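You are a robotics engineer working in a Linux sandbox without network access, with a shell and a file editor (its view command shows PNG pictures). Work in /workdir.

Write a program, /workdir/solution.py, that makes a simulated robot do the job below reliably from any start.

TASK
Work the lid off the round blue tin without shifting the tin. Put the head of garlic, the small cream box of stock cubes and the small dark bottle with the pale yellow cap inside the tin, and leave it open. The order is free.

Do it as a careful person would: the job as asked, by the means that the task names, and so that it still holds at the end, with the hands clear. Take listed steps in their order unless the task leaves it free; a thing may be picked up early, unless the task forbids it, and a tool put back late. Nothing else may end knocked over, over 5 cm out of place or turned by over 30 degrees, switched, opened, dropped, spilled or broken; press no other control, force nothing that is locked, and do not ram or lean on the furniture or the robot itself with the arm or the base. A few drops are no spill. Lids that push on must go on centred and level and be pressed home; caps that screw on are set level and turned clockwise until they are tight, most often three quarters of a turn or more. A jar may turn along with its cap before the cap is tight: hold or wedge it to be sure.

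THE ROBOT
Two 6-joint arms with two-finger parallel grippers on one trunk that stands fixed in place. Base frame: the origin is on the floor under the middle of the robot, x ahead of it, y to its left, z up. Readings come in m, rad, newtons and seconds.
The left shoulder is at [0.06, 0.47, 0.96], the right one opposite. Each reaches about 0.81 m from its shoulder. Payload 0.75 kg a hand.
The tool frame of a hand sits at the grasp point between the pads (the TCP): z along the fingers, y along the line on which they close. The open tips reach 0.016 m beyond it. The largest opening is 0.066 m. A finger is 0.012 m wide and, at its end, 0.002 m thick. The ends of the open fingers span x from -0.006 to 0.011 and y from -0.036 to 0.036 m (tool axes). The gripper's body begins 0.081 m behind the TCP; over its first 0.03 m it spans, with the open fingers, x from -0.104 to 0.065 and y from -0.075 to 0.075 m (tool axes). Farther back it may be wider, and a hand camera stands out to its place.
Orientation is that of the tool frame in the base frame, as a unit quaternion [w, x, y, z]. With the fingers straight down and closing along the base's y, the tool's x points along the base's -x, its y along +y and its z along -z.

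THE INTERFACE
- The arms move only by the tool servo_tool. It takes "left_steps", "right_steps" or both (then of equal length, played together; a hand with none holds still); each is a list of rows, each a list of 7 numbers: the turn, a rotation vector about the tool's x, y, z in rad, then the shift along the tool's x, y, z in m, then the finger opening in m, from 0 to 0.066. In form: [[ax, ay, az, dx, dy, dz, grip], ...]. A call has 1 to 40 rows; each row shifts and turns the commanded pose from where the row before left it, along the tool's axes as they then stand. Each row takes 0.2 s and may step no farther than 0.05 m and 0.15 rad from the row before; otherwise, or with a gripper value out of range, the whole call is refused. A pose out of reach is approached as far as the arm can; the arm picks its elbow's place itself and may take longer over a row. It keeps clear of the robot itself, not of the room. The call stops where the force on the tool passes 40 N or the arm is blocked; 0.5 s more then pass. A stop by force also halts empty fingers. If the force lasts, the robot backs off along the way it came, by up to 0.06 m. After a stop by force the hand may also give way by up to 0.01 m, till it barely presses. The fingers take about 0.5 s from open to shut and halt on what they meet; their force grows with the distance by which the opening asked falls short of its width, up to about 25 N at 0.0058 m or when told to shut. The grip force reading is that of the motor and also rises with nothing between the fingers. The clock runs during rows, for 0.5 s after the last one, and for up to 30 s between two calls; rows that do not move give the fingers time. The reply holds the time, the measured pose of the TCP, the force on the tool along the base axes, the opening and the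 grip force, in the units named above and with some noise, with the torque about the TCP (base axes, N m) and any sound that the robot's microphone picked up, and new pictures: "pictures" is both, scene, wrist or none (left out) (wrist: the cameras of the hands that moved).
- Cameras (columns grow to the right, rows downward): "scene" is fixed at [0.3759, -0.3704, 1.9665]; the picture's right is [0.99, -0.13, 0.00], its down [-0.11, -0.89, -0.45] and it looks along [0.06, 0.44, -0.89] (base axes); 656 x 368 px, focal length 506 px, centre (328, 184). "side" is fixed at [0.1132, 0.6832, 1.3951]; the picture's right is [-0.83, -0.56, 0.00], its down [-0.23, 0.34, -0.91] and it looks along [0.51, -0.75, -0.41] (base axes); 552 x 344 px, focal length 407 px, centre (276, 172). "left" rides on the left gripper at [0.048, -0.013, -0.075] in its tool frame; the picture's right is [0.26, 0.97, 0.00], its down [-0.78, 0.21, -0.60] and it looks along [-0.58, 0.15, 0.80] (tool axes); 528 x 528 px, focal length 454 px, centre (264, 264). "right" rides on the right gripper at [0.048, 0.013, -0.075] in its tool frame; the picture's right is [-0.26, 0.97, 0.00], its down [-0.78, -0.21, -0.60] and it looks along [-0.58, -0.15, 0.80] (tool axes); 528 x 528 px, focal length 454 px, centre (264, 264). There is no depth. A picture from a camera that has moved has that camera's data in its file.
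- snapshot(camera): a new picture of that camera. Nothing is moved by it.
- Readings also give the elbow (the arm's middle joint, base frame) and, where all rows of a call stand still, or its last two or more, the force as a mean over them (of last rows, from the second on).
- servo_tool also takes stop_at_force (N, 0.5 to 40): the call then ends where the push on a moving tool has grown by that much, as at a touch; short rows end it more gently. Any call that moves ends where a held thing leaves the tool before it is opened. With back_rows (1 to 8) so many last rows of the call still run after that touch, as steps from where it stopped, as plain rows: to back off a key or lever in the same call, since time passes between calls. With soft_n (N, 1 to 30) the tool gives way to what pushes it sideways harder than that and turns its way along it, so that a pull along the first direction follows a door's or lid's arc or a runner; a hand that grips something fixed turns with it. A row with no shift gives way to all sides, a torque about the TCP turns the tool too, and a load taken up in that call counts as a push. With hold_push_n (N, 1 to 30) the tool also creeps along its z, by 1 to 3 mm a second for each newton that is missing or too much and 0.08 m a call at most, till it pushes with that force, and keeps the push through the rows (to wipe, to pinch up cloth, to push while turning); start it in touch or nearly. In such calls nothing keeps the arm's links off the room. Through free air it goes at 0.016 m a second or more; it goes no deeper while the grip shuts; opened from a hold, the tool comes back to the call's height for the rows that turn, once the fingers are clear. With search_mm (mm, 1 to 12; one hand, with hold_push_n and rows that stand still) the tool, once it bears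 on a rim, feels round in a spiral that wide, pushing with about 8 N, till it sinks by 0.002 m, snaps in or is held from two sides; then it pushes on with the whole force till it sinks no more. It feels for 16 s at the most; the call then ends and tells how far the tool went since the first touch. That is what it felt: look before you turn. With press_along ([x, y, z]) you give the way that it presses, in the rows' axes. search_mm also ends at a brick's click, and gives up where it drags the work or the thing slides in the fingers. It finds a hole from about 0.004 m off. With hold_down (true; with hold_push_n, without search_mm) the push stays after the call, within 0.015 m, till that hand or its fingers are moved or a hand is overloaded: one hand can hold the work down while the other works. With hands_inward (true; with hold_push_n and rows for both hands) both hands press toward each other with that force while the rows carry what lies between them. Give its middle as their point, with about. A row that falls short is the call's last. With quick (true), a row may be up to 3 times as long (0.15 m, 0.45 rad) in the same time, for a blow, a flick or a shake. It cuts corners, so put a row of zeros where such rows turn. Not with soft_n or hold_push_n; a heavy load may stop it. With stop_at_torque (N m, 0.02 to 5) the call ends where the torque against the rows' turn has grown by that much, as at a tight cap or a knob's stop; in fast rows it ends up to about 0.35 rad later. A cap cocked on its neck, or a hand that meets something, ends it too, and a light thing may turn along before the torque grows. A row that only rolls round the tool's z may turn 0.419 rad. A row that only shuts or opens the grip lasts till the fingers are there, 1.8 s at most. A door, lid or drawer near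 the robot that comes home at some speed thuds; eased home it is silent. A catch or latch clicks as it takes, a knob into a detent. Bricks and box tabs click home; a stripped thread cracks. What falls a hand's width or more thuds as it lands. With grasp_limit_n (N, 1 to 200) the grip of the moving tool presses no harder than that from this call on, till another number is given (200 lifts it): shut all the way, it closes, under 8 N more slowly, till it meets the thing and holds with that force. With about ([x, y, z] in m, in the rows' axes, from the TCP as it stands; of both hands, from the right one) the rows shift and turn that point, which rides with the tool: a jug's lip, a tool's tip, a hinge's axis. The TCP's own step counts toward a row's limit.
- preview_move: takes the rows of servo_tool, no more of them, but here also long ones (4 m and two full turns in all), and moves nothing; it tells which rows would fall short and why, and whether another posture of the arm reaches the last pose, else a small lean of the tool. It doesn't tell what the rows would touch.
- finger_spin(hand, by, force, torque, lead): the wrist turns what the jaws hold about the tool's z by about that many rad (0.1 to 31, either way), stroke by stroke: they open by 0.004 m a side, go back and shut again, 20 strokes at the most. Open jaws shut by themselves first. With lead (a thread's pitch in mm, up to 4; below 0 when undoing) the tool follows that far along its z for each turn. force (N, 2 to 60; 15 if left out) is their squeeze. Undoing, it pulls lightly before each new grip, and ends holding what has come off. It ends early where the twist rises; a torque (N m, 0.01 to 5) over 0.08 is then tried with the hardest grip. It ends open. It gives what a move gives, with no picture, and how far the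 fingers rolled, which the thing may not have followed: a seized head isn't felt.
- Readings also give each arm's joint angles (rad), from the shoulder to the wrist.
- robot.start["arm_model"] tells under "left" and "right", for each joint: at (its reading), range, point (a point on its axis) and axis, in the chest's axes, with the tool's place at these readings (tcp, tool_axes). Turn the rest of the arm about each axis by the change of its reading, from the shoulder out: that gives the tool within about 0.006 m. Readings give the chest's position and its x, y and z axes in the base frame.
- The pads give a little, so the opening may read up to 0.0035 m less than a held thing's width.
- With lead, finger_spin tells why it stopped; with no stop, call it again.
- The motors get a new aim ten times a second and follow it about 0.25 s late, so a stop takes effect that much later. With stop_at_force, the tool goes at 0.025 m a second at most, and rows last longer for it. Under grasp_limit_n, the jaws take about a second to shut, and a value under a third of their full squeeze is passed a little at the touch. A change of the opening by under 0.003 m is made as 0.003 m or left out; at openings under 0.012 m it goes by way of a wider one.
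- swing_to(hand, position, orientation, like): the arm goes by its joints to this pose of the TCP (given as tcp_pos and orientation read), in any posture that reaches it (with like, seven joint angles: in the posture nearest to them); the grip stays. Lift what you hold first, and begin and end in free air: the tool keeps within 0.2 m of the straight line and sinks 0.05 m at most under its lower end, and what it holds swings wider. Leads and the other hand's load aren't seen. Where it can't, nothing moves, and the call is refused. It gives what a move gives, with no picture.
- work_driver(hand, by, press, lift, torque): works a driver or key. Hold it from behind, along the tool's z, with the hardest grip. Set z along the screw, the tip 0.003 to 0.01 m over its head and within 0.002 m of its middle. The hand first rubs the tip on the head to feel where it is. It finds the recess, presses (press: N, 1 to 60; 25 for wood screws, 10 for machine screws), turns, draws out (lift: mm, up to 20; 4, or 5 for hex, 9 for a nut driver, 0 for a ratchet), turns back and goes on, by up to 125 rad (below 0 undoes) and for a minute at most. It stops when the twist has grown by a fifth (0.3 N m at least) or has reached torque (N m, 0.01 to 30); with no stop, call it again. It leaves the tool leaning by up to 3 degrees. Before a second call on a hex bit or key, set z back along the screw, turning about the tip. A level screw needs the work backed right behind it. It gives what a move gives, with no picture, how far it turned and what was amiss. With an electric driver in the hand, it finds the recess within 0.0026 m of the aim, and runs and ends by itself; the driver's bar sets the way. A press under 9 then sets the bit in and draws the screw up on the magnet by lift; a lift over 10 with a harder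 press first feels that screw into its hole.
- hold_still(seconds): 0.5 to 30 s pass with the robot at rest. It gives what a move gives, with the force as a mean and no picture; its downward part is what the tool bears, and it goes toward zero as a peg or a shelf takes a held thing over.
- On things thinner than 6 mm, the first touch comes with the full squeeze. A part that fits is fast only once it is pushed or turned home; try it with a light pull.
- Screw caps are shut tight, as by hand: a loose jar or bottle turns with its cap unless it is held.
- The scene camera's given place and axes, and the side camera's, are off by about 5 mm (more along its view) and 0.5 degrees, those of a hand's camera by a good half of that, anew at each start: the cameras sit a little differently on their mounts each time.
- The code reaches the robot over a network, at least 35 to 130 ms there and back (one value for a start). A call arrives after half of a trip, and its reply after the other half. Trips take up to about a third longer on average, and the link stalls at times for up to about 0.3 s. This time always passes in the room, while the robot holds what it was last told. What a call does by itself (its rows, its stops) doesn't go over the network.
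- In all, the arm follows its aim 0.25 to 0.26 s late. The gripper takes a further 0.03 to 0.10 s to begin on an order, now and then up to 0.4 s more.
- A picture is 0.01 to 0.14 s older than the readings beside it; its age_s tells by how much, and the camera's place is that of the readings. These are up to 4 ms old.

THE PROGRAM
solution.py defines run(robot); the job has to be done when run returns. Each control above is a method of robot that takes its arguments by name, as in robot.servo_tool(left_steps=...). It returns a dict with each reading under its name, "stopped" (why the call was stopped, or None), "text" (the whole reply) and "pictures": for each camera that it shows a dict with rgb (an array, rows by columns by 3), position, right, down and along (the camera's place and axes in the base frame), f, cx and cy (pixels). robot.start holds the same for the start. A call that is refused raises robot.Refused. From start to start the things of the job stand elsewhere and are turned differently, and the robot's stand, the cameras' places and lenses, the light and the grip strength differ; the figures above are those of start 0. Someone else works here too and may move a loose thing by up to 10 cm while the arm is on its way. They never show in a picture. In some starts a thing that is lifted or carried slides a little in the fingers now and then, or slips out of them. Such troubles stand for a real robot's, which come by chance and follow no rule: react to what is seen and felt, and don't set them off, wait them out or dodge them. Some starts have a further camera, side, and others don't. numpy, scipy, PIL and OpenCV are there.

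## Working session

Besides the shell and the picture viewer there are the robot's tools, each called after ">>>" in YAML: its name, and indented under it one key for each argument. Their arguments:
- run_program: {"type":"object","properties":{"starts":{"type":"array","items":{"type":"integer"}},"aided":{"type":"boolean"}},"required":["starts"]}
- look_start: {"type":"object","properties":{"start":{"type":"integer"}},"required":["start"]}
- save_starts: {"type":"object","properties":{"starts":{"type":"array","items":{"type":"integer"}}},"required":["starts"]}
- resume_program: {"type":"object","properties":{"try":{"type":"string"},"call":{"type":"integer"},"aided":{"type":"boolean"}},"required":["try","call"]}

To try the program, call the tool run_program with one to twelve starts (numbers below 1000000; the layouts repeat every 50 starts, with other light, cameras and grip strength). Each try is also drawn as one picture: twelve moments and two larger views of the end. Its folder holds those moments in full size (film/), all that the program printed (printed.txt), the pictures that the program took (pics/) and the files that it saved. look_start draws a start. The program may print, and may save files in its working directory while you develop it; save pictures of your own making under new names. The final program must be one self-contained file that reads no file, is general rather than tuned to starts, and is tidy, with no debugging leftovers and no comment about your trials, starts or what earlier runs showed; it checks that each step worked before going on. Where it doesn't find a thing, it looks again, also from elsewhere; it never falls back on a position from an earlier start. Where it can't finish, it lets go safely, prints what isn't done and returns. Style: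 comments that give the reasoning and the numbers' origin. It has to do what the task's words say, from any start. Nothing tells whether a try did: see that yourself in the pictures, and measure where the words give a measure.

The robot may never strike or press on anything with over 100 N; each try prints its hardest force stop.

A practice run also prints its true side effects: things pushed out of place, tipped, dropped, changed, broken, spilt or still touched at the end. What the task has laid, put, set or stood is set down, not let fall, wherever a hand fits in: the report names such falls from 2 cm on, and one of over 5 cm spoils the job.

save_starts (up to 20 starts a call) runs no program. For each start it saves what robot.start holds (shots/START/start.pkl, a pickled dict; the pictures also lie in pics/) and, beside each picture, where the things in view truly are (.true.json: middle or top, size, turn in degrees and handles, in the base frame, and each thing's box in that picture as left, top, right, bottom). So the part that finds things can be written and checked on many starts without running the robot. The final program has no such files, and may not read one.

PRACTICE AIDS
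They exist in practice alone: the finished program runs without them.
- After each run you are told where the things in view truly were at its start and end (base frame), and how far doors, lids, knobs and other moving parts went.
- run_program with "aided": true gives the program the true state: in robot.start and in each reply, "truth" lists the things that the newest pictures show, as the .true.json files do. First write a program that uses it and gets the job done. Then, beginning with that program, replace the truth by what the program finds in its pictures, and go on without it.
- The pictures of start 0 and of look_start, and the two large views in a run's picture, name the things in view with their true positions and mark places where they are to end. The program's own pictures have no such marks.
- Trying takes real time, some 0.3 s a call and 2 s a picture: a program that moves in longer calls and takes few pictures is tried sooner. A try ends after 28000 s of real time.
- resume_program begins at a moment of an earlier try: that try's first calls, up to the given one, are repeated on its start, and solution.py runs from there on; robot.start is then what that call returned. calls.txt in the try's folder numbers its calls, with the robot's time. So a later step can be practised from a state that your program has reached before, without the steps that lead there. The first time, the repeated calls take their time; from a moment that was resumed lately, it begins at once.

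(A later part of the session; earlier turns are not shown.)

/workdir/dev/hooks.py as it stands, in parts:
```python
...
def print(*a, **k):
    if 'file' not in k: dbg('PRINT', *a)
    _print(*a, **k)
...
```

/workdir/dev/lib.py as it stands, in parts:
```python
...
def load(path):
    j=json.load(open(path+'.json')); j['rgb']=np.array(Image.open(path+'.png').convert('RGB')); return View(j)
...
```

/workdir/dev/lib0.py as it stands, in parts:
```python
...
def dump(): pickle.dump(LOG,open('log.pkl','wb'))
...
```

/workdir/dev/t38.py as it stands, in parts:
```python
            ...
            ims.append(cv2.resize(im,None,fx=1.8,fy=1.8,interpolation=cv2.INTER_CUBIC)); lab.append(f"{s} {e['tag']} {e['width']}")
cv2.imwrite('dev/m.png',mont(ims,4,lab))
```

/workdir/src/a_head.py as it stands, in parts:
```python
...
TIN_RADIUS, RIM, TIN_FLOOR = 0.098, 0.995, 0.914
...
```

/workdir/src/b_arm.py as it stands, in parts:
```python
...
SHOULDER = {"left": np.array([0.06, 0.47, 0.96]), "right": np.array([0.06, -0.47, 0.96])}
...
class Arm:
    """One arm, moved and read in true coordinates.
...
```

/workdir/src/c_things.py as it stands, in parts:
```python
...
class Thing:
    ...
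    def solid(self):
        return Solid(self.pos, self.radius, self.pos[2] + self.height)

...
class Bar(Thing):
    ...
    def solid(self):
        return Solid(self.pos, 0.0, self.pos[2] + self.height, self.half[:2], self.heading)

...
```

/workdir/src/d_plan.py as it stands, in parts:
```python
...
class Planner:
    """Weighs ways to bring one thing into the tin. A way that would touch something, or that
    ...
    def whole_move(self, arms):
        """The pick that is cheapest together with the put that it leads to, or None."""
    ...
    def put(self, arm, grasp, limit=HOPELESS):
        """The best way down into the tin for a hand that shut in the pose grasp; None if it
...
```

View /workdir/runs/032_start21/film.png

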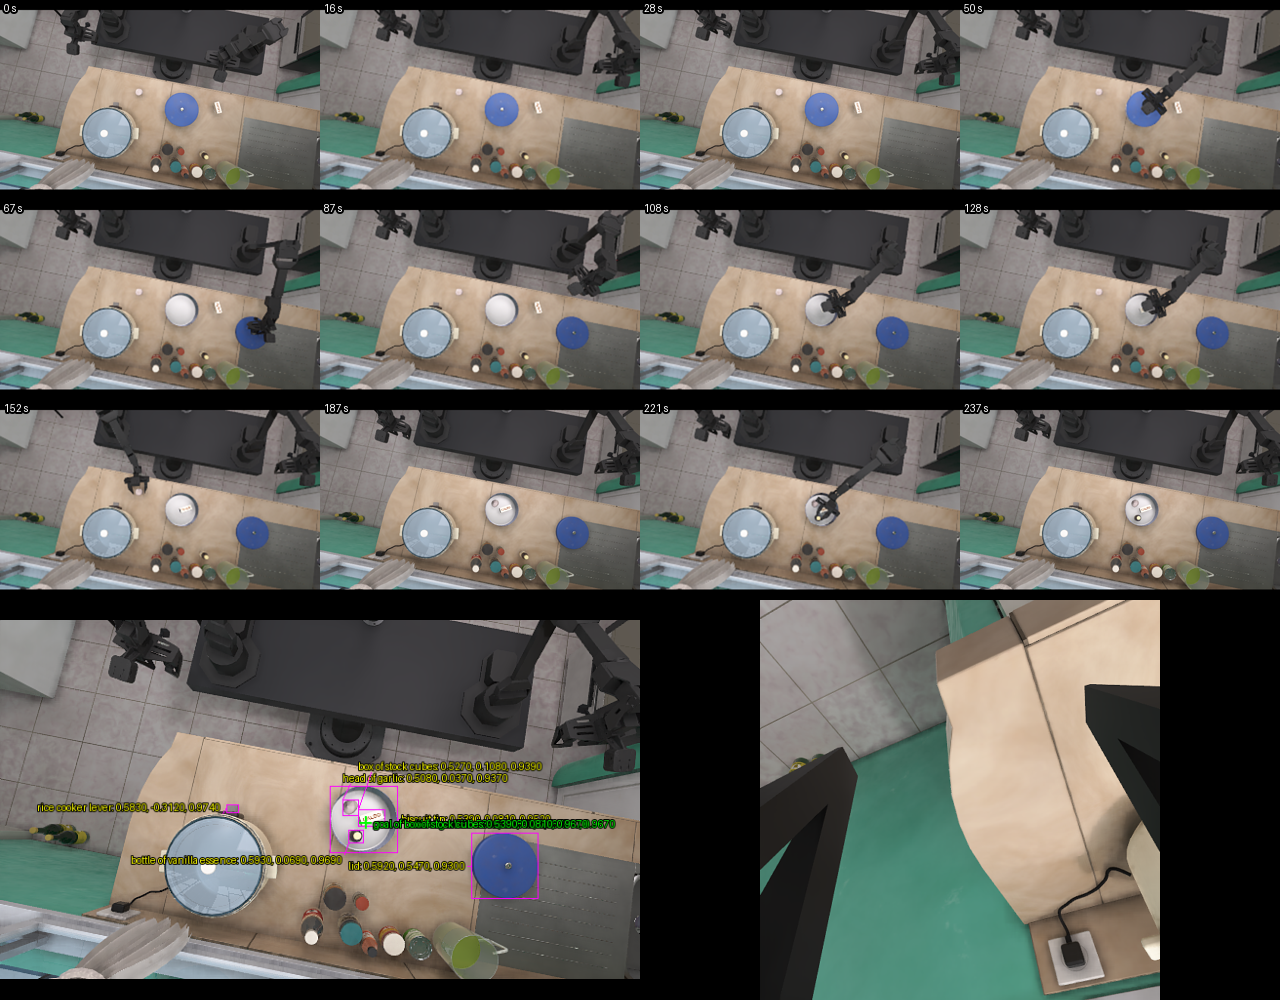

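```bash
cd /workdir && cp solution.py dev/old/solution_032.py && ls runs/032_start21 runs/032_start21/film && cut -c1-200 runs/032_start21/calls.txt | sed -n 75,125p
```

```text
runs/032_start21:
calls.txt
film
film.png
pics
printed.txt
solution.py

runs/032_start21/film:
00_0s.png
01_16s.png
02_28s.png
03_50s.png
04_67s.png
05_87s.png
06_108s.png
07_128s.png
08_152s.png
09_187s.png
10_221s.png
11_237s.png
75 123.9 s servo_tool
76 125.2 s servo_tool
77 128.3 s servo_tool
78 129.5 s servo_tool
79 131.6 s servo_tool
80 131.7 s snapshot
81 134.8 s servo_tool
82 135.0 s snapshot
83 141.2 s servo_tool
84 141.4 s snapshot
85 143.3 s servo_tool
86 143.5 s snapshot
87 148.8 s servo_tool
88 148.9 s snapshot
89 150.0 s servo_tool
90 152.2 s servo_tool
91 154.5 s servo_tool
92 156.5 s servo_tool
93 159.1 s servo_tool
94 161.7 s servo_tool
95 162.9 s servo_tool
96 163.9 s servo_tool
97 165.2 s servo_tool
98 166.4 s servo_tool
99 167.6 s servo_tool
100 168.7 s servo_tool
101 169.7 s servo_tool
102 170.7 s servo_tool
103 171.8 s servo_tool
104 172.8 s servo_tool
105 173.8 s servo_tool
106 174.8 s servo_tool
107 175.9 s servo_tool
108 177.1 s servo_tool
109 179.9 s servo_tool
110 181.0 s servo_tool
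111 183.0 s servo_tool
112 183.1 s snapshot
113 186.6 s servo_tool
114 186.7 s snapshot
115 190.1 s servo_tool
116 190.2 s snapshot
117 192.5 s servo_tool
118 192.6 s snapshot
119 195.8 s servo_tool
120 195.9 s snapshot
121 198.2 s servo_tool
122 200.4 s servo_tool
123 201.7 s servo_tool
124 204.3 s servo_tool
125 207.0 s servo_tool
```

```bash
cd /workdir && cat > dev/ends.py <<'E'
import sys, glob, cv2, numpy as np
run = sys.argv[1]
ims = []
for d in sorted(glob.glob(f'runs/{run}_start*'), key=lambda d: int(d.split('start')[1])):
    f = sorted(glob.glob(d + '/film/*.png'))[-1]
    im = cv2.imread(f); im = cv2.resize(im, (480, int(480 * im.shape[0] / im.shape[1])), interpolation=cv2.INTER_AREA)
    im = cv2.copyMakeBorder(im[:290], 0, max(290 - im.shape[0], 0), 0, 0, cv2.BORDER_CONSTANT)
    cv2.putText(im, d.split('start')[1], (4, 18), 0, 0.6, (0, 255, 255), 2); ims.append(im)
while len(ims) % 3: ims.append(ims[0] * 0)
cv2.imwrite('dev/m.png', np.vstack([np.hstack(ims[i:i + 3]) for i in range(0, len(ims), 3)]))
E
python dev/ends.py 032; cat dev/t26.py; cat dev/lib.py | head -40
```

```text
# Monte Carlo of the planner on fallen and moved things
import json,time,os
from lib import *
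class R: start={s+k:v for s in SHOULDER for k,v in (('_joint angles',[0,0,0,1,0,1,0]),('_width',.066))}
arms=[Arm(R,s) for s in SHOULDER]
LAY=json.load(open('dev/layouts.json'))
mode=sys.argv[1]; rng=np.random.default_rng(int(sys.argv[2]) if sys.argv[2:] else 0)
def near(cls,l,tin,heading,r=0.08):
    while True:
        p=np.r_[np.array(l[:2])+r*np.sqrt(rng.random())*level(rng.random()*7)[:2],COUNTER+cls.height]; t=cls(p,heading)
        h=p+t.hull@about(2,heading).T
        if apart(h,tin).min()>TIN_RADIUS+0.002 and p[0]>tin[0]-0.145 and p[0]<tin[0]+0.27: return t
for s,l in LAY.items():
    tin=np.r_[l['tin'],RIM]
    T=[c(np.r_[l[k][:2],z],np.radians(l[k][2])) for c,k,z in ((Box,'box',.935),(Garlic,'gar',.933),(Bottle,'bot',.965))]
    if 'f' in mode: T[0]=near(FlatBox,l['box'],tin,rng.random()*np.pi)
    if 't' in mode: T[0]=near(TallBox,l['box'],tin,rng.random()*np.pi)
    if 'b' in mode: T[0]=near(Box,l['box'],tin,rng.random()*np.pi,.1)
    if 'g' in mode: T[1]=near(Garlic,l['gar'],tin,0,.1)
    if 'u' in mode: T[2]=near(Bottle,l['bot'],tin,0,.1)
    if 'l' in mode: T[2]=near(LyingBottle,l['bot'],tin,rng.random()*2*np.pi)
    o=f'{s:>2}'; t0=time.time()
    for i,t in enumerate(T):
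        P=Planner(t,tin,[u.solid() for u in T if u is not t],[])
        p=P.whole_move(arms)
        if not p: o+=f' | NONE at {t.pos[:2].round(2)} h{np.degrees(t.heading):.0f} wall {1000*(apart(t.pos+t.hull@about(2,t.heading).T,tin).min()-TIN_RADIUS):.0f}'; continue
        q=P.put(p.arm,p.poses[-1]); T[i]=q.end; d=q.end.pos-tin
        tl=lambda A:np.degrees(np.arccos(-A[2,2]))
        o+=f' | {p.arm.side[0]} {p.cost:4.1f}+{q.cost:4.1f} t{tl(p.poses[-1][1]):2.0f} g{p.gap*1000:3.0f},{q.gap*1000:3.0f} h{q.hover*1000:2.0f},{q.drop*1000:2.0f} r{np.hypot(*d[:2])*1000:2.0f}@{np.degrees(np.arctan2(d[1],d[0])):4.0f}'
    print(o,f'{time.time()-t0:.0f}s',flush=True)
import json,pickle,glob,sys
import numpy as np,cv2
from PIL import Image
src=''.join(open(f'/workdir/src/{n}.py').read() for n in 'a_head b_arm c_vision c_things d_plan e_job'.split())
sys.path.insert(0,"/workdir/dev"); from patch import patch; exec(patch(src))
np.set_printoptions(precision=4,suppress=True,linewidth=200)
def load(path):
    j=json.load(open(path+'.json')); j['rgb']=np.array(Image.open(path+'.png').convert('RGB')); return View(j)
def logview(e):
    v=View(e['pic'])
    if e['cam'] in('left','right') and 'offset' in e:
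        a=Arm.__new__(Arm); a.side=e['cam']; a.offset=e['offset']; a.shift=e['shift']; a.eye_error=e['eye_error']
        pos,axes=forward(a.side,e['joints']); v.joints=e['joints']; v.mount=(v.eye-pos)@axes,v.axes@axes; a.place(v); v.hide_fingers(e['width'])
    return v
```

View /workdir/dev/m.png

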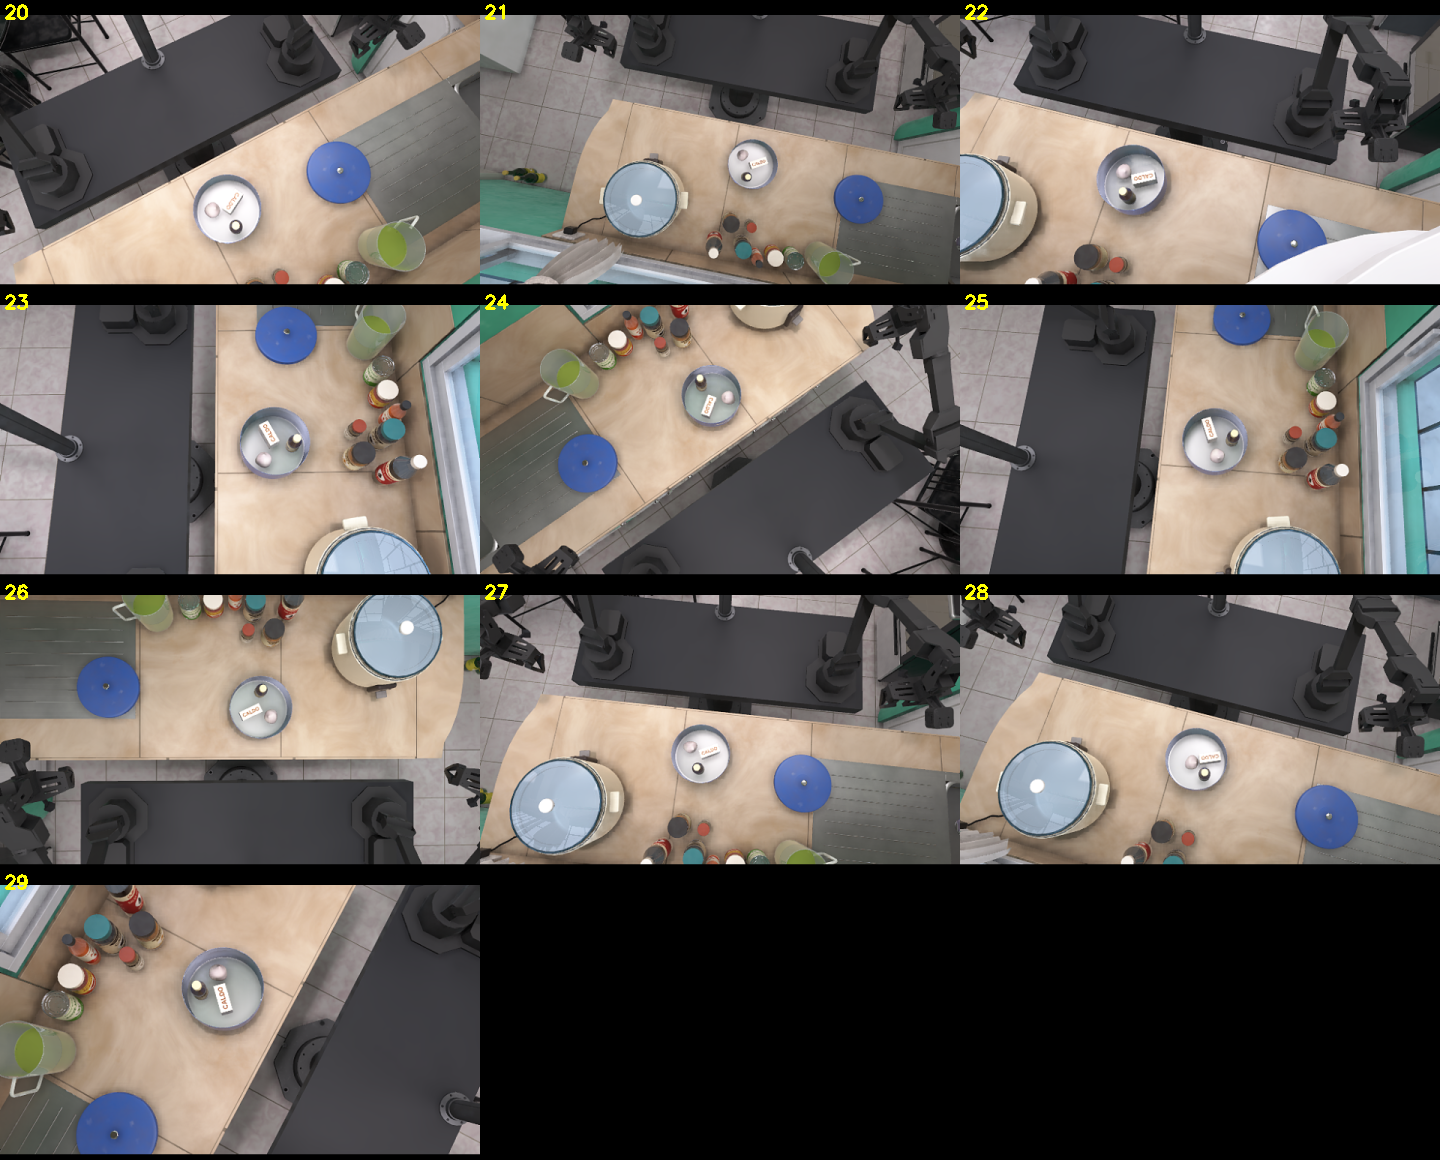

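```bash
cd /workdir && python - <<'E'
import json
L=json.load(open('dev/layouts.json')); print(L['0'])
new={20:((.44,-.02),(.614,.13,176),(.359,-.314,-19),(.308,.142,-13)),
21:((.54,.08),(.779,.262,-167),(.48,-.198,-20),(.483,.301,-155)),
22:((.44,-.02),(.614,.163,-91),(.322,-.23,-169),(.38,.25,33)),
23:((.44,-.02),(.638,.112,166),(.394,-.282,14),(.32,.154,-161)),
24:((.44,-.07),(.588,-.01,-69),(.348,-.34,62),(.352,.191,69)),
25:((.44,.08),(.604,.146,-122),(.391,-.201,-113),(.396,.283,-130)),
26:((.44,-.02),(.633,.106,-6),(.418,-.188,-153),(.368,.252,61)),
27:((.44,-.02),(.621,.1,168),(.302,-.171,129),(.322,.152,108)),
28:((.44,.08),(.608,.287,-24),(.427,-.104,-88),(.326,.371,-43)),
29:((.49,.03),(.65,.074,-81),(.381,-.207,74),(.486,.236,2))}
for k,(t,b,g,x) in new.items(): L[str(k)]=dict(tin=list(t),bot=list(b),gar=list(g),box=list(x))
json.dump(L,open('dev/layouts.json','w'))
E
python dev/t26.py n 0
```

```text
{'tin': [0.49, 0.03], 'box': [0.407, 0.257, -114.0], 'gar': [0.371, -0.126, 113.0], 'bot': [0.748, 0.17, 18.0]}
 0 | l  1.7+ 1.5 t17 g 27, 12 h 0, 0 r33@ 115 | l  0.7+ 2.1 t46 g 12, 11 h 0, 2 r44@ -60 | l  2.0+ 1.3 t66 g 80, 11 h 0, 0 r55@  15 6s
 1 | l  1.2+ 0.9 t 0 g 29, 15 h 0, 0 r44@ 115 | l  0.7+ 1.3 t40 g 12, 15 h 0, 1 r44@ -75 | l  0.0+ 0.6 t52 g 72, 18 h 0, 0 r55@   0 5s
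 2 | r  1.7+ 3.2 t46 g 22, 11 h 0, 5 r44@  85 | r  1.1+ 0.9 t11 g 13, 17 h 0, 2 r44@-120 | l  0.0+ 2.2 t69 g 75, 12 h 0, 1 r44@ -15 4s
 3 | l  1.8+ 4.1 t34 g 35, 10 h15,15 r33@ 130 | r  1.1+ 2.5 t11 g 13,  8 h 0, 1 r44@-135 | l  0.0+ 0.9 t63 g 78, 15 h 0, 0 r44@ -15 3s
 4 | l  0.8+ 0.9 t 0 g 29, 15 h 0, 0 r44@ 115 | l  0.7+ 1.6 t52 g 13, 15 h 0, 2 r44@ -75 | l  0.0+ 0.6 t43 g 53, 18 h 0, 0 r55@   0 4s
 5 | l  1.4+ 3.3 t29 g 14,  6 h 0, 2 r33@ 115 | r  1.1+ 1.4 t11 g 13, 12 h 0, 2 r44@-120 | l  0.1+ 0.7 t54 g 38, 17 h 0, 0 r55@   0 4s
 6 | l  1.2+ 3.3 t29 g 27,  6 h 0, 2 r33@ 115 | r  1.1+ 1.5 t11 g 13, 12 h 0, 2 r55@-120 | l  0.0+ 0.7 t54 g 68, 17 h 0, 0 r55@   0 4s
 7 | l  1.7+ 1.1 t 6 g 19, 22 h 0, 0 r33@ 115 | l  1.5+ 1.8 t59 g 15, 18 h 0, 2 r55@ -75 | l  0.0+ 0.5 t49 g 80, 20 h 0, 0 r55@   0 6s
 8 | l  0.5+ 5.2 t29 g 27,  7 h15,17 r33@ 130 | r  1.5+ 8.8 t34 g 15,  3 h10,12 r44@-135 | l  0.0+ 0.8 t63 g 85, 18 h 0, 0 r44@ -15 5s
 9 | l  1.1+ 3.3 t29 g 27,  6 h 0, 2 r33@ 115 | r  1.0+ 1.4 t11 g 13, 12 h 0, 2 r55@-120 | l  0.0+ 0.7 t54 g 91, 17 h 0, 0 r55@   0 4s
10 | l  2.4+ 4.1 t34 g 35, 10 h15,15 r33@ 130 | r  0.8+ 3.0 t34 g 12,  7 h 0, 2 r44@-135 | l  0.1+ 1.2 t66 g 47, 11 h 0, 0 r44@ -15 4s
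11 | l  6.2+ 3.7 t24 g  6,  9 h 0, 5 r22@ 145 | r  1.0+ 2.4 t23 g 12, 10 h 0, 2 r44@-120 | l  0.3+ 0.6 t52 g 22, 18 h 0, 0 r55@   0 4s
12 | l  0.9+ 2.7 t23 g 27,  9 h 5, 5 r33@ 130 | r  1.0+ 5.0 t23 g 12,  7 h15,17 r44@-120 | l  0.0+ 0.6 t57 g 73, 20 h 0, 0 r55@   0 5s
13 | l  1.0+ 1.1 t 6 g 23, 22 h 0, 0 r33@ 115 | l  3.4+ 1.8 t56 g 10, 18 h 0, 2 r55@ -75 | l  0.0+ 0.5 t43 g 53, 20 h 0, 0 r55@   0 6s
14 | l  0.6+ 1.5 t17 g 27, 12 h 0, 0 r33@ 115 | r  1.0+ 1.9 t17 g 12, 10 h 0, 2 r44@-120 | l  0.0+ 0.5 t54 g 69, 20 h 0, 0 r55@   0 3s
15 | l  1.2+ 0.9 t 0 g 29, 15 h 0, 0 r44@ 115 | l  0.6+ 1.5 t52 g 13, 15 h 0, 2 r44@ -75 | l  0.0+ 0.6 t43 g 63, 18 h 0, 0 r55@   0 4s
16 | l  0.9+ 1.0 t 6 g 28, 23 h 0, 0 r33@ 115 | l  0.6+ 1.8 t59 g 13, 18 h 0, 2 r55@ -75 | l  0.1+ 0.5 t52 g 45, 21 h 0, 0 r55@   0 3s
17 | l  0.7+ 1.5 t17 g 27, 12 h 0, 0 r33@ 115 | r  1.3+ 1.9 t11 g 13, 10 h 0, 1 r44@-120 | l  0.2+ 0.5 t54 g 30, 20 h 0, 0 r55@   0 3s
18 | l  0.6+ 2.7 t23 g 27,  9 h 5, 5 r33@ 130 | r  1.1+ 5.1 t17 g 12,  7 h15,16 r44@-120 | l  0.3+ 0.6 t57 g 23, 20 h 0, 0 r55@   0 5s
19 | l  0.8+ 1.0 t 6 g 28, 23 h 0, 0 r33@ 115 | r  0.9+ 5.1 t34 g 12,  5 h 0, 2 r33@-120 | l  0.0+ 0.5 t52 g 88, 20 h 0, 0 r55@   0 5s
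20 | l  0.9+ 1.5 t17 g 27, 12 h 0, 0 r33@ 115 | r  0.6+ 2.4 t40 g 12, 10 h 0, 2 r44@-120 | l  0.0+ 0.5 t49 g 71, 21 h 0, 0 r55@   0 4s
21 | l  1.0+ 1.5 t17 g 27, 13 h 0, 0 r33@ 130 | r  0.6+30.4 t46 g 12, -0 h35,36 r44@-120 | l  0.0+ 2.1 t72 g 70, 14 h 0, 1 r55@ -15 5s
22 | l  1.3+ 1.5 t17 g 27, 12 h 0, 0 r33@ 115 | r  1.0+ 2.0 t17 g 12, 10 h 0, 2 r44@-120 | l  0.0+ 0.5 t49 g 85, 21 h 0, 0 r55@   0 4s
23 | l  1.3+ 1.5 t17 g 27, 12 h 0, 0 r33@ 115 | r  0.7+ 2.3 t40 g 12,  9 h 0, 2 r44@-120 | l  0.0+ 0.5 t49 g 64, 21 h 0, 0 r55@   0 4s
24 | l  1.6+ 3.3 t29 g 27,  6 h 0, 2 r33@ 115 | r  1.2+ 1.4 t11 g 13, 11 h 0, 2 r44@-120 | l  0.2+ 0.7 t54 g 24, 17 h 0, 0 r55@   0 4s
25 | l  1.6+ 0.9 t 0 g 29, 15 h 0, 0 r44@ 115 | l  2.6+ 1.7 t59 g 13, 15 h 0, 2 r44@ -75 | l  0.1+ 0.6 t46 g 37, 18 h 0, 0 r55@   0 6s
26 | l  1.6+ 1.5 t17 g 27, 12 h 0, 0 r33@ 115 | r  0.7+ 2.4 t40 g 12, 10 h 0, 2 r44@-120 | l  0.0+ 0.5 t49 g 64, 21 h 0, 0 r55@   0 4s
27 | l  0.6+ 1.5 t17 g 27, 12 h 0, 0 r33@ 115 | r  1.0+ 2.0 t17 g 12, 10 h 0, 2 r44@-120 | l  0.0+ 0.5 t49 g 58, 21 h 0, 0 r55@   0 5s
28 | l  0.9+ 0.9 t 0 g 29, 15 h 0, 0 r44@ 115 | l  1.0+ 1.7 t59 g 11, 15 h 0, 2 r44@ -75 | l  0.0+ 0.6 t49 g 90, 18 h 0, 0 r55@   0 5s
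29 | l  0.8+ 1.5 t17 g 27, 12 h 0, 0 r33@ 115 | l  2.6+ 2.7 t59 g 13,  8 h 0, 2 r44@ -75 | l  0.3+ 0.6 t57 g 24, 17 h 0, 0 r55@   0 6s
```

```bash
cd /workdir && cat > dev/t39.py <<'E'
# planner on the seen layouts, moved to every place of the tin
import json,time,os
from lib import *
class R: start={s+k:v for s in SHOULDER for k,v in (('_joint angles',[0,0,0,1,0,1,0]),('_width',.066))}
arms=[Arm(R,s) for s in SHOULDER]
LAY=json.load(open('dev/layouts.json'))
import collections
print(collections.Counter(tuple(np.round(l['tin'],2).tolist()) for l in LAY.values()))
rng=np.random.default_rng(1)
for tx,ty in [(.54,.08),(.54,.03),(.49,.08),(.54,-.02),(.54,-.07),(.49,-.12),(.54,-.12)]:
  for s in rng.choice(list(LAY),4,replace=False):
    l=LAY[s]; tin=np.r_[tx,ty,RIM]; d0=tin[:2]-l['tin']
    T=[c(np.r_[l[k][:2]+d0,z],np.radians(l[k][2])) for c,k,z in ((Box,'box',.935),(Garlic,'gar',.933),(Bottle,'bot',.965))]
    o=f'{tx} {ty} {s:>2}'; t0=time.time()
    for i,t in enumerate(T):
        P=Planner(t,tin,[u.solid() for u in T if u is not t],[])
        p=P.whole_move(arms)
        if not p: o+=f' | NONE at {t.pos[:2].round(2)}'; continue
        q=P.put(p.arm,p.poses[-1]); T[i]=q.end; d=q.end.pos-tin
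        tl=lambda A:np.degrees(np.arccos(-A[2,2]))
        o+=f' | {p.arm.side[0]} {p.cost:4.1f}+{q.cost:4.1f} t{tl(p.poses[-1][1]):2.0f} g{p.gap*1000:3.0f},{q.gap*1000:3.0f} h{q.hover*1000:2.0f},{q.drop*1000:2.0f}'
    print(o,f'{time.time()-t0:.0f}s',flush=True)
E
python dev/t39.py
```

```text
Counter({(0.44, -0.02): 8, (0.44, 0.08): 7, (0.44, -0.07): 4, (0.49, 0.03): 2, (0.49, -0.07): 2, (0.49, -0.02): 2, (0.44, 0.03): 2, (0.44, -0.12): 1, (0.54, -0.02): 1, (0.54, 0.08): 1})
0.54 0.08 21 | l  1.0+ 1.5 t17 g 27, 13 h 0, 0 | r  0.6+30.4 t46 g 12, -0 h35,36 | l  0.0+ 2.1 t72 g 70, 14 h 0, 1 6s
0.54 0.08 14 | l  0.7+ 1.5 t17 g 27, 13 h 0, 0 | l  0.6+ 2.7 t56 g 13,  9 h 0, 2 | l  2.0+ 4.1 t72 g 58,  5 h 0, 0 3s
0.54 0.08 28 | l  0.7+ 1.5 t17 g 27, 13 h 0, 0 | l 15.2+ 2.9 t59 g -1,  8 h 0, 2 | l  0.0+ 1.0 t43 g 90, 17 h 0, 0 5s
0.54 0.08 12 | l  0.9+ 1.5 t17 g 27, 13 h 0, 0 | l  2.6+ 3.0 t59 g 13,  8 h 0, 2 | l  0.0+ 1.0 t40 g 72, 18 h 0, 0 5s
0.54 0.03  9 | l  1.0+ 2.8 t23 g 27,  9 h 5, 5 | l  1.5+ 5.0 t52 g 15,  7 h15,16 | l  0.0+ 1.0 t63 g 81, 15 h 0, 0 6s
0.54 0.03 26 | l  1.4+ 2.8 t23 g 27,  9 h 5, 5 | r  0.6+20.5 t59 g 13, -1 h15,17 | l  0.1+ 0.8 t66 g 42, 17 h 0, 0 6s
0.54 0.03 25 | l  1.4+ 2.8 t23 g 20,  9 h 5, 5 | r  1.4+19.6 t52 g 15,  1 h25,27 | l  0.3+ 1.1 t69 g 18, 13 h 0, 0 5s
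0.54 0.03  6 | l  1.0+ 2.8 t23 g 27,  9 h 5, 5 | r  0.5+20.5 t59 g 13, -1 h15,17 | l  0.0+ 0.5 t60 g 50, 20 h 0, 0 5s
0.49 0.08 18 | l  0.8+ 1.2 t11 g 28, 18 h 0, 0 | l  0.7+ 1.8 t46 g 12, 14 h 0, 2 | l  0.2+ 0.5 t46 g 26, 20 h 0, 0 3s
0.49 0.08 11 | l  6.6+ 2.6 t18 g  6, 10 h 0, 2 | l  0.7+ 1.8 t40 g 12, 14 h 0, 1 | l  0.2+ 1.0 t49 g 22, 12 h 0, 0 4s
0.49 0.08 16 | l  0.9+ 1.1 t 6 g 28, 21 h 0, 0 | l  0.6+ 1.8 t52 g 13, 13 h 0, 2 | l  0.0+ 0.5 t43 g 54, 20 h 0, 0 3s
0.49 0.08  6 | l  1.3+ 1.1 t 6 g 28, 21 h 0, 0 | l  0.6+ 1.9 t56 g 13, 14 h 0, 2 | l  0.0+ 0.6 t46 g 59, 19 h 0, 0 3s
0.54 -0.02 20 | l  0.5+ 5.2 t29 g 27,  7 h15,17 | r  1.5+ 8.9 t34 g 15,  3 h10,12 | l  0.0+ 0.8 t63 g 48, 17 h 0, 0 5s
0.54 -0.02 15 | l  0.6+ 5.2 t29 g 27,  7 h15,17 | r  0.6+ 9.9 t56 g 13,  1 h15,17 | l  0.0+ 0.8 t63 g 70, 18 h 0, 0 5s
0.54 -0.02 24 | l  1.7+ 5.2 t29 g 27,  7 h15,17 | r  1.5+ 9.0 t34 g 15,  3 h10,12 | l  2.6+ 2.6 t72 g 13, 10 h 0, 1 5s
0.54 -0.02 23 | l  0.9+ 5.2 t29 g 27,  7 h15,17 | r  1.5+ 9.0 t34 g 15,  3 h10,12 | l  2.1+ 5.1 t77 g 55,  4 h 0, 0 6s
0.54 -0.07  8 | l  1.9+ 6.8 t34 g 35,  5 h15,20 | r  0.9+ 5.5 t29 g 12,  6 h15,17 | l  0.0+ 2.3 t69 g 75, 11 h 0, 0 4s
0.54 -0.07 28 | l  1.8+ 6.8 t34 g 35,  5 h15,20 | r  0.6+ 6.2 t56 g 13,  6 h15,17 | l  0.0+ 2.0 t60 g 90, 12 h 0, 0 5s
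0.54 -0.07  3 | l  1.8+ 6.8 t34 g 35,  5 h15,20 | r  0.9+ 5.5 t29 g 12,  6 h15,17 | l  0.0+ 2.6 t72 g 70, 10 h 0, 0 4s
0.54 -0.07 13 | l  2.2+ 7.3 t40 g 35,  6 h15,15 | r  1.0+ 5.6 t29 g 12,  6 h15,17 | l  0.1+ 4.1 t77 g 35,  5 h 0, 0 4s
0.49 -0.12  5 | r  2.8+ 3.6 t46 g  6, 12 h 0, 5 | r  1.2+ 0.9 t11 g 13, 20 h 0, 2 | r  7.0+ 0.5 t57 g  6, 20 h 0, 0 3s
0.49 -0.12 15 | r  1.3+ 1.4 t29 g 25, 15 h 0, 0 | r  0.9+ 1.5 t29 g 12, 15 h 0, 2 | l  0.0+ 5.1 t60 g 78,  5 h 0, 0 4s
0.49 -0.12 10 | l  2.4+ 9.0 t34 g 35,  5 h15,20 | r  1.1+ 1.4 t11 g 13, 14 h 0, 2 | l  2.1+ 3.2 t77 g 57,  8 h 0, 0 3s
0.49 -0.12 25 | r  1.2+ 2.5 t40 g 10, 13 h 0, 0 | r  1.2+ 0.9 t11 g 13, 20 h 0, 2 | r  4.0+ 0.5 t57 g  6, 20 h 0, 0 3s
0.54 -0.12 29 | l  1.8+17.5 t40 g 35,  5 h25,30 | r  0.8+ 2.3 t34 g 12,  9 h 0, 2 | r 25.0+ 0.6 t63 g -4, 18 h 0, 0 3s
0.54 -0.12  7 | r  9.3+ 3.7 t32 g  4, 11 h 0, 0 | r  0.6+ 2.3 t40 g 12, 12 h 0, 2 | NONE at [0.73 0.06] 4s
0.54 -0.12 14 | l  1.6+17.5 t40 g 35,  5 h25,30 | r  0.8+ 2.3 t34 g 12,  9 h 0, 2 | NONE at [0.77 0.  ] 3s
0.54 -0.12  1 | l  2.0+17.5 t40 g 35,  5 h25,30 | r  0.8+ 2.3 t34 g 12,  9 h 0, 2 | NONE at [0.76 0.02] 3s
```

>>> run_program:
  starts: [30,31,32,33,34,35,36,37,38,39]
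  aided: false

```text
start 30: the program ran to its end; ended at 216 s after 139 calls; force stops 0; side effects: none; picture: runs/033_start30/film.png
truly, at the start (base frame, m): biscuit tin middle [0.49, 0.03, 0.952], turned -90.0 degrees; bottle of vanilla essence middle [0.629, 0.147, 0.965], turned 67.0 degrees; head of garlic middle [0.362, -0.271, 0.933], turned -68.0 degrees; box of stock cubes middle [0.572, 0.23, 0.935], turned 137.0 degrees; lid middle [0.49, 0.03, 0.998], turned -90.0 degrees; rice cooker lever middle [0.533, -0.362, 0.974], slid to -0.0 (shut 0.0, open 0.016)
truly, at the end (base frame, m): biscuit tin middle [0.489, 0.028, 0.952], turned -89.0 degrees; bottle of vanilla essence middle [0.547, 0.032, 0.969], turned 73.0 degrees; head of garlic middle [0.456, -0.031, 0.936], turned -32.0 degrees; box of stock cubes middle [0.473, 0.06, 0.939], turned 112.0 degrees; lid middle [0.472, 0.456, 0.929], turned -44.0 degrees; rice cooker lever middle [0.533, -0.362, 0.974], slid to -0.0 (shut 0.0, open 0.016)
truly, parts that move: rice cooker lever slides from 0 (shut) to 16 (open) mm: -0 at the start, -0 to -0 on the way, -0 at the end; third counter drawer slides from 0 (shut) to 370 (open) mm: 0 at the start, 0 to 0 on the way, 0 at the end; fourth counter drawer slides from 0 (shut) to 370 (open) mm: 0 at the start, 0 to 0 on the way, 0 at the end
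Done.

start 31: the program ran to its end; ended at 226 s after 152 calls; force stops 0; side effects: none; picture: runs/033_start31/film.png
truly, at the start (base frame, m): biscuit tin middle [0.44, 0.03, 0.952], turned -90.0 degrees; bottle of vanilla essence middle [0.585, 0.165, 0.965], turned 39.0 degrees; head of garlic middle [0.332, -0.201, 0.933], turned 74.0 degrees; box of stock cubes middle [0.371, 0.22, 0.935], turned 118.0 degrees; rice cooker lever middle [0.483, -0.362, 0.974], slid to -0.0 (shut 0.0, open 0.016); lid middle [0.44, 0.03, 0.998], turned -90.0 degrees; rice cooker lid middle [0.64, -0.34, 1.135], turned -90.0 degrees; rice cooker pot middle [0.64, -0.34, 1.033], turned -90.0 degrees; rice cooker middle [0.634, -0.341, 1.005], turned -82.0 degrees
truly, at the end (base frame, m): biscuit tin middle [0.441, 0.031, 0.952], turned -90.0 degrees; bottle of vanilla essence middle [0.495, 0.032, 0.969], turned 47.0 degrees; head of garlic middle [0.469, -0.021, 0.937], turned 59.0 degrees; box of stock cubes middle [0.426, 0.06, 0.939], turned 121.0 degrees; rice cooker lever middle [0.483, -0.362, 0.974], slid to -0.0 (shut 0.0, open 0.016); lid middle [0.501, 0.452, 0.93], turned -42.0 degrees; rice cooker lid middle [0.64, -0.34, 1.135], turned -90.0 degrees; rice cooker pot middle [0.64, -0.34, 1.033], turned -90.0 degrees; rice cooker middle [0.634, -0.341, 1.005], turned -82.0 degrees
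truly, parts that move: rice cooker lever slides from 0 (shut) to 16 (open) mm: -0 at the start, -0 to -0 on the way, -0 at the end; third counter drawer slides from 0 (shut) to 370 (open) mm: 0 at the start, 0 to 0 on the way, 0 at the end; fourth counter drawer slides from 0 (shut) to 370 (open) mm: 0 at the start, 0 to 0 on the way, 0 at the end
Done.

start 32: the program ran to its end; ended at 229 s after 146 calls; force stops 0; side effects: none; picture: runs/033_start32/film.png
truly, at the start (base frame, m): biscuit tin middle [0.44, 0.03, 0.952], turned -90.0 degrees; bottle of vanilla essence middle [0.571, 0.169, 0.965], turned -24.0 degrees; head of garlic middle [0.334, -0.255, 0.933], turned 133.0 degrees; box of stock cubes middle [0.433, 0.349, 0.935], turned 126.0 degrees; rice cooker lever middle [0.483, -0.362, 0.974], slid to -0.0 (shut 0.0, open 0.016); lid middle [0.44, 0.03, 0.998], turned -90.0 degrees; rice cooker lid middle [0.64, -0.34, 1.135], turned -90.0 degrees; rice cooker pot middle [0.64, -0.34, 1.033], turned -90.0 degrees; rice cooker middle [0.634, -0.341, 1.005], turned -82.0 degrees
truly, at the end (base frame, m): biscuit tin middle [0.439, 0.031, 0.952], turned -90.0 degrees; bottle of vanilla essence middle [0.484, 0.034, 0.969], turned -45.0 degrees; head of garlic middle [0.419, 0.004, 0.937], turned 165.0 degrees; box of stock cubes middle [0.422, 0.071, 0.939], turned 120.0 degrees; lid middle [0.503, 0.567, 0.93], turned -29.0 degrees; rice cooker lever middle [0.483, -0.362, 0.974], slid to -0.0 (shut 0.0, open 0.016); rice cooker lid middle [0.64, -0.34, 1.135], turned -90.0 degrees
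truly, parts that move: rice cooker lever slides from 0 (shut) to 16 (open) mm: -0 at the start, -0 to -0 on the way, -0 at the end; fourth counter drawer slides from 0 (shut) to 370 (open) mm: 0 at the start, 0 to 0 on the way, 0 at the end; third counter drawer slides from 0 (shut) to 370 (open) mm: 0 at the start, 0 to 0 on the way, 0 at the end
Done.

start 33: the program ran to its end; ended at 260 s after 167 calls; force stops 0; side effects: none; picture: runs/033_start33/film.png
truly, at the start (base frame, m): biscuit tin middle [0.44, 0.08, 0.952], turned -90.0 degrees; bottle of vanilla essence middle [0.64, 0.271, 0.965], turned 49.0 degrees; head of garlic middle [0.371, -0.149, 0.933], turned -114.0 degrees; box of stock cubes middle [0.355, 0.239, 0.935], turned -138.0 degrees; lid middle [0.44, 0.08, 0.998], turned -90.0 degrees; rice cooker lever middle [0.483, -0.312, 0.974], slid to -0.0 (shut 0.0, open 0.016); rice cooker lid middle [0.64, -0.29, 1.135], turned -90.0 degrees; rice cooker pot middle [0.64, -0.29, 1.033], turned -90.0 degrees; rice cooker middle [0.634, -0.291, 1.005], turned -82.0 degrees; cumin jar middle [0.68, 0.12, 0.955], turned -75.0 degrees
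truly, at the end (base frame, m): biscuit tin middle [0.439, 0.081, 0.952], turned -90.0 degrees; bottle of vanilla essence middle [0.503, 0.075, 0.969], turned 33.0 degrees; head of garlic middle [0.45, 0.038, 0.937], turned -137.0 degrees; box of stock cubes middle [0.424, 0.124, 0.939], turned 113.0 degrees; lid middle [0.509, 0.476, 0.929], turned -44.0 degrees; rice cooker lever middle [0.483, -0.312, 0.974], slid to -0.0 (shut 0.0, open 0.016); rice cooker lid middle [0.64, -0.29, 1.135], turned -90.0 degrees
truly, parts that move: rice cooker lever slides from 0 (shut) to 16 (open) mm: -0 at the start, -0 to -0 on the way, -0 at the end; third counter drawer slides from 0 (shut) to 370 (open) mm: 0 at the start, 0 to 0 on the way, 0 at the end; fourth counter drawer slides from 0 (shut) to 370 (open) mm: 0 at the start, 0 to 0 on the way, 0 at the end
Trouble with the small bottle: the left arm stopped: the held thing left the tool.
Done.

start 34: the program ran to its end; ended at 248 s after 158 calls; force stops 0; side effects: none; picture: runs/033_start34/film.png
truly, at the start (base frame, m): biscuit tin middle [0.44, 0.03, 0.952], turned -90.0 degrees; bottle of vanilla essence middle [0.648, 0.149, 0.965], turned -6.0 degrees; head of garlic middle [0.31, -0.152, 0.933], turned -86.0 degrees; box of stock cubes middle [0.372, 0.203, 0.935], turned 116.0 degrees; rice cooker lever middle [0.483, -0.362, 0.974], slid to -0.0 (shut 0.0, open 0.016); lid middle [0.44, 0.03, 0.998], turned -90.0 degrees; rice cooker lid middle [0.64, -0.34, 1.135], turned -90.0 degrees; rice cooker pot middle [0.64, -0.34, 1.033], turned -90.0 degrees; rice cooker middle [0.634, -0.341, 1.005], turned -82.0 degrees
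truly, at the end (base frame, m): biscuit tin middle [0.44, 0.031, 0.952], turned -90.0 degrees; bottle of vanilla essence middle [0.497, 0.024, 0.969], turned -11.0 degrees; head of garlic middle [0.455, -0.034, 0.937], turned -136.0 degrees; box of stock cubes middle [0.426, 0.06, 0.939], turned 120.0 degrees; rice cooker lever middle [0.483, -0.362, 0.974], slid to -0.0 (shut 0.0, open 0.016); lid middle [0.503, 0.436, 0.93], turned -46.0 degrees; rice cooker lid middle [0.64, -0.34, 1.135], turned -90.0 degrees; rice cooker pot middle [0.64, -0.34, 1.033], turned -90.0 degrees
truly, parts that move: rice cooker lever slides from 0 (shut) to 16 (open) mm: -0 at the start, -0 to -0 on the way, -0 at the end; third counter drawer slides from 0 (shut) to 370 (open) mm: 0 at the start, 0 to 0 on the way, 0 at the end; fourth counter drawer slides from 0 (shut) to 370 (open) mm: 0 at the start, 0 to 0 on the way, 0 at the end
Trouble with the head of garlic: the left arm stopped: the held thing left the tool.
Done.

start 35: the program ran to its end; ended at 226 s after 148 calls; force stops 0; side effects: none; picture: runs/033_start35/film.png
truly, at the start (base frame, m): biscuit tin middle [0.44, -0.02, 0.952], turned -90.0 degrees; bottle of vanilla essence middle [0.626, 0.134, 0.965], turned 148.0 degrees; head of garlic middle [0.332, -0.171, 0.933], turned -113.0 degrees; box of stock cubes middle [0.441, 0.281, 0.935], turned 139.0 degrees; rice cooker lever middle [0.483, -0.412, 0.974], slid to -0.0 (shut 0.0, open 0.016); lid middle [0.44, -0.02, 0.998], turned -90.0 degrees; rice cooker lid middle [0.64, -0.39, 1.135], turned -90.0 degrees; rice cooker pot middle [0.64, -0.39, 1.033], turned -90.0 degrees; rice cooker middle [0.634, -0.391, 1.005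], turned -82.0 degrees
truly, at the end (base frame, m): biscuit tin middle [0.441, -0.02, 0.952], turned -90.0 degrees; bottle of vanilla essence middle [0.503, -0.023, 0.969], turned 142.0 degrees; head of garlic middle [0.415, -0.069, 0.937], turned -93.0 degrees; box of stock cubes middle [0.419, 0.003, 0.939], turned 129.0 degrees; lid middle [0.441, 0.517, 0.93], turned -32.0 degrees; rice cooker lever middle [0.483, -0.412, 0.974], slid to -0.0 (shut 0.0, open 0.016); rice cooker lid middle [0.64, -0.39, 1.135], turned -90.0 degrees; rice cooker pot middle [0.64, -0.39, 1.033], turned -90.0 degrees; rice cooker middle [0.634, -0.391, 1.005], turned -82.0 degrees
truly, parts that move: rice cooker lever slides from 0 (shut) to 16 (open) mm: -0 at the start, -0 to -0 on the way, -0 at the end; third counter drawer slides from 0 (shut) to 370 (open) mm: 0 at the start, 0 to 0 on the way, 0 at the end
Done.

start 36: the program ran to its end; ended at 219 s after 141 calls; force stops 0; side effects: none; picture: runs/033_start36/film.png
truly, at the start (base frame, m): biscuit tin middle [0.49, 0.03, 0.952], turned -90.0 degrees; bottle of vanilla essence middle [0.677, 0.164, 0.965], turned 42.0 degrees; head of garlic middle [0.431, -0.238, 0.933], turned 102.0 degrees; box of stock cubes middle [0.501, 0.299, 0.935], turned 14.0 degrees; lid middle [0.49, 0.03, 0.998], turned -90.0 degrees; rice cooker lever middle [0.533, -0.362, 0.974], slid to -0.0 (shut 0.0, open 0.016); rice cooker lid middle [0.69, -0.34, 1.135], turned -90.0 degrees; rice cooker pot middle [0.69, -0.34, 1.033], turned -90.0 degrees; rice cooker middle [0.684, -0.341, 1.005], turned -82.0 degrees
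truly, at the end (base frame, m): biscuit tin middle [0.489, 0.027, 0.952], turned -90.0 degrees; bottle of vanilla essence middle [0.549, 0.03, 0.969], turned 44.0 degrees; head of garlic middle [0.475, -0.001, 0.938], turned 147.0 degrees; box of stock cubes middle [0.477, 0.057, 0.939], turned -57.0 degrees; rice cooker lever middle [0.533, -0.362, 0.974], slid to -0.0 (shut 0.0, open 0.016); lid middle [0.556, 0.543, 0.93], turned -35.0 degrees
truly, parts that move: rice cooker lever slides from 0 (shut) to 16 (open) mm: -0 at the start, -0 to -0 on the way, -0 at the end
Done.

start 37: the program ran to its end; ended at 265 s after 168 calls; force stops 0; side effects: none; picture: runs/033_start37/film.png
truly, at the start (base frame, m): biscuit tin middle [0.44, 0.08, 0.952], turned -90.0 degrees; bottle of vanilla essence middle [0.604, 0.121, 0.965], turned -139.0 degrees; head of garlic middle [0.348, -0.23, 0.933], turned 30.0 degrees; box of stock cubes middle [0.445, 0.281, 0.935], turned 140.0 degrees; lid middle [0.44, 0.08, 0.998], turned -90.0 degrees; rice cooker lever middle [0.483, -0.312, 0.974], slid to -0.0 (shut 0.0, open 0.016); rice cooker lid middle [0.64, -0.29, 1.135], turned -90.0 degrees; rice cooker pot middle [0.64, -0.29, 1.033], turned -90.0 degrees; rice cooker middle [0.634, -0.291, 1.005], turned -82.0 degrees; cumin jar middle [0.68, 0.12, 0.955], turned -75.0 degrees
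truly, at the end (base frame, m): biscuit tin middle [0.44, 0.081, 0.952], turned -90.0 degrees; bottle of vanilla essence middle [0.499, 0.079, 0.969], turned -125.0 degrees; head of garlic middle [0.457, 0.024, 0.937], turned 15.0 degrees; box of stock cubes middle [0.43, 0.101, 0.939], turned 123.0 degrees; lid middle [0.499, 0.527, 0.93], turned -39.0 degrees; rice cooker lever middle [0.483, -0.312, 0.974], slid to -0.0 (shut 0.0, open 0.016); rice cooker lid middle [0.64, -0.29, 1.135], turned -90.0 degrees
truly, parts that move: rice cooker lever slides from 0 (shut) to 16 (open) mm: -0 at the start, -0 to -0 on the way, -0 at the end; third counter drawer slides from 0 (shut) to 370 (open) mm: 0 at the start, 0 to 0 on the way, 0 at the end; second counter drawer slides from 0 (shut) to 370 (open) mm: 0 at the start, 0 to 0 on the way, 0 at the end; first counter drawer slides from 0 (shut) to 370 (open) mm: 0 at the start, 0 to 0 on the way, 0 at the end; fourth counter drawer slides from 0 (shut) to 370 (open) mm: 0 at the start, 0 to 0 on the way, 0 at the end
Trouble with the box of stock cubes: the fingers shut to 0 mm, not on the box of stock cubes.
Done.

start 38: the program ran to its end; ended at 252 s after 155 calls; force stops 0; side effects: none; picture: runs/033_start38/film.png
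truly, at the start (base frame, m): biscuit tin middle [0.44, -0.02, 0.952], turned -90.0 degrees; bottle of vanilla essence middle [0.669, 0.169, 0.965], turned 132.0 degrees; head of garlic middle [0.328, -0.18, 0.933], turned -178.0 degrees; box of stock cubes middle [0.423, 0.217, 0.935], turned -68.0 degrees; lid middle [0.44, -0.02, 0.998], turned -90.0 degrees; rice cooker lever middle [0.483, -0.412, 0.974], slid to -0.0 (shut 0.0, open 0.016)
truly, at the end (base frame, m): biscuit tin middle [0.441, -0.018, 0.952], turned -90.0 degrees; bottle of vanilla essence middle [0.499, -0.02, 0.969], turned 108.0 degrees; head of garlic middle [0.416, -0.06, 0.937], turned -168.0 degrees; box of stock cubes middle [0.429, 0.009, 0.939], turned -62.0 degrees; lid middle [0.501, 0.474, 0.93], turned -38.0 degrees; rice cooker lid middle [0.64, -0.39, 1.135], turned -90.0 degrees; rice cooker pot middle [0.64, -0.39, 1.033], turned -90.0 degrees; rice cooker middle [0.634, -0.391, 1.005], turned -82.0 degrees
truly, parts that move: rice cooker lever slides from 0 (shut) to 16 (open) mm: -0 at the start, -0 to -0 on the way, -0 at the end; third counter drawer slides from 0 (shut) to 370 (open) mm: 0 at the start, 0 to 0 on the way, 0 at the end; second counter drawer slides from 0 (shut) to 370 (open) mm: 0 at the start, 0 to 0 on the way, 0 at the end
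Trouble with the box of stock cubes: the box of stock cubes is no longer where it was seen.
Done.

start 39: the program ran to its end; ended at 225 s after 145 calls; force stops 0; side effects: none; picture: runs/033_start39/film.png
truly, at the start (base frame, m): biscuit tin middle [0.49, -0.07, 0.952], turned -90.0 degrees; bottle of vanilla essence middle [0.616, 0.084, 0.965], turned 15.0 degrees; head of garlic middle [0.526, -0.215, 0.933], turned 112.0 degrees; box of stock cubes middle [0.478, 0.178, 0.935], turned -50.0 degrees; lid middle [0.49, -0.07, 0.998], turned -90.0 degrees; rice cooker lever middle [0.533, -0.462, 0.974], slid to -0.0 (shut 0.0, open 0.016)
truly, at the end (base frame, m): biscuit tin middle [0.491, -0.068, 0.952], turned -90.0 degrees; bottle of vanilla essence middle [0.538, -0.088, 0.969], turned 18.0 degrees; head of garlic middle [0.457, -0.103, 0.937], turned 110.0 degrees; box of stock cubes middle [0.469, -0.041, 0.939], turned -50.0 degrees; rice cooker lever middle [0.533, -0.462, 0.974], slid to -0.0 (shut 0.0, open 0.016); lid middle [0.518, 0.434, 0.93], turned -61.0 degrees; rice cooker lid middle [0.69, -0.44, 1.135], turned -90.0 degrees
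truly, parts that move: rice cooker lever slides from 0 (shut) to 16 (open) mm: -0 at the start, -0 to -0 on the way, -0 at the end; third counter drawer slides from 0 (shut) to 370 (open) mm: 0 at the start, 0 to 0 on the way, 0 at the end
Done.
```

```bash
cd /workdir && python dev/ends.py 033
```

```text
(no output)
```

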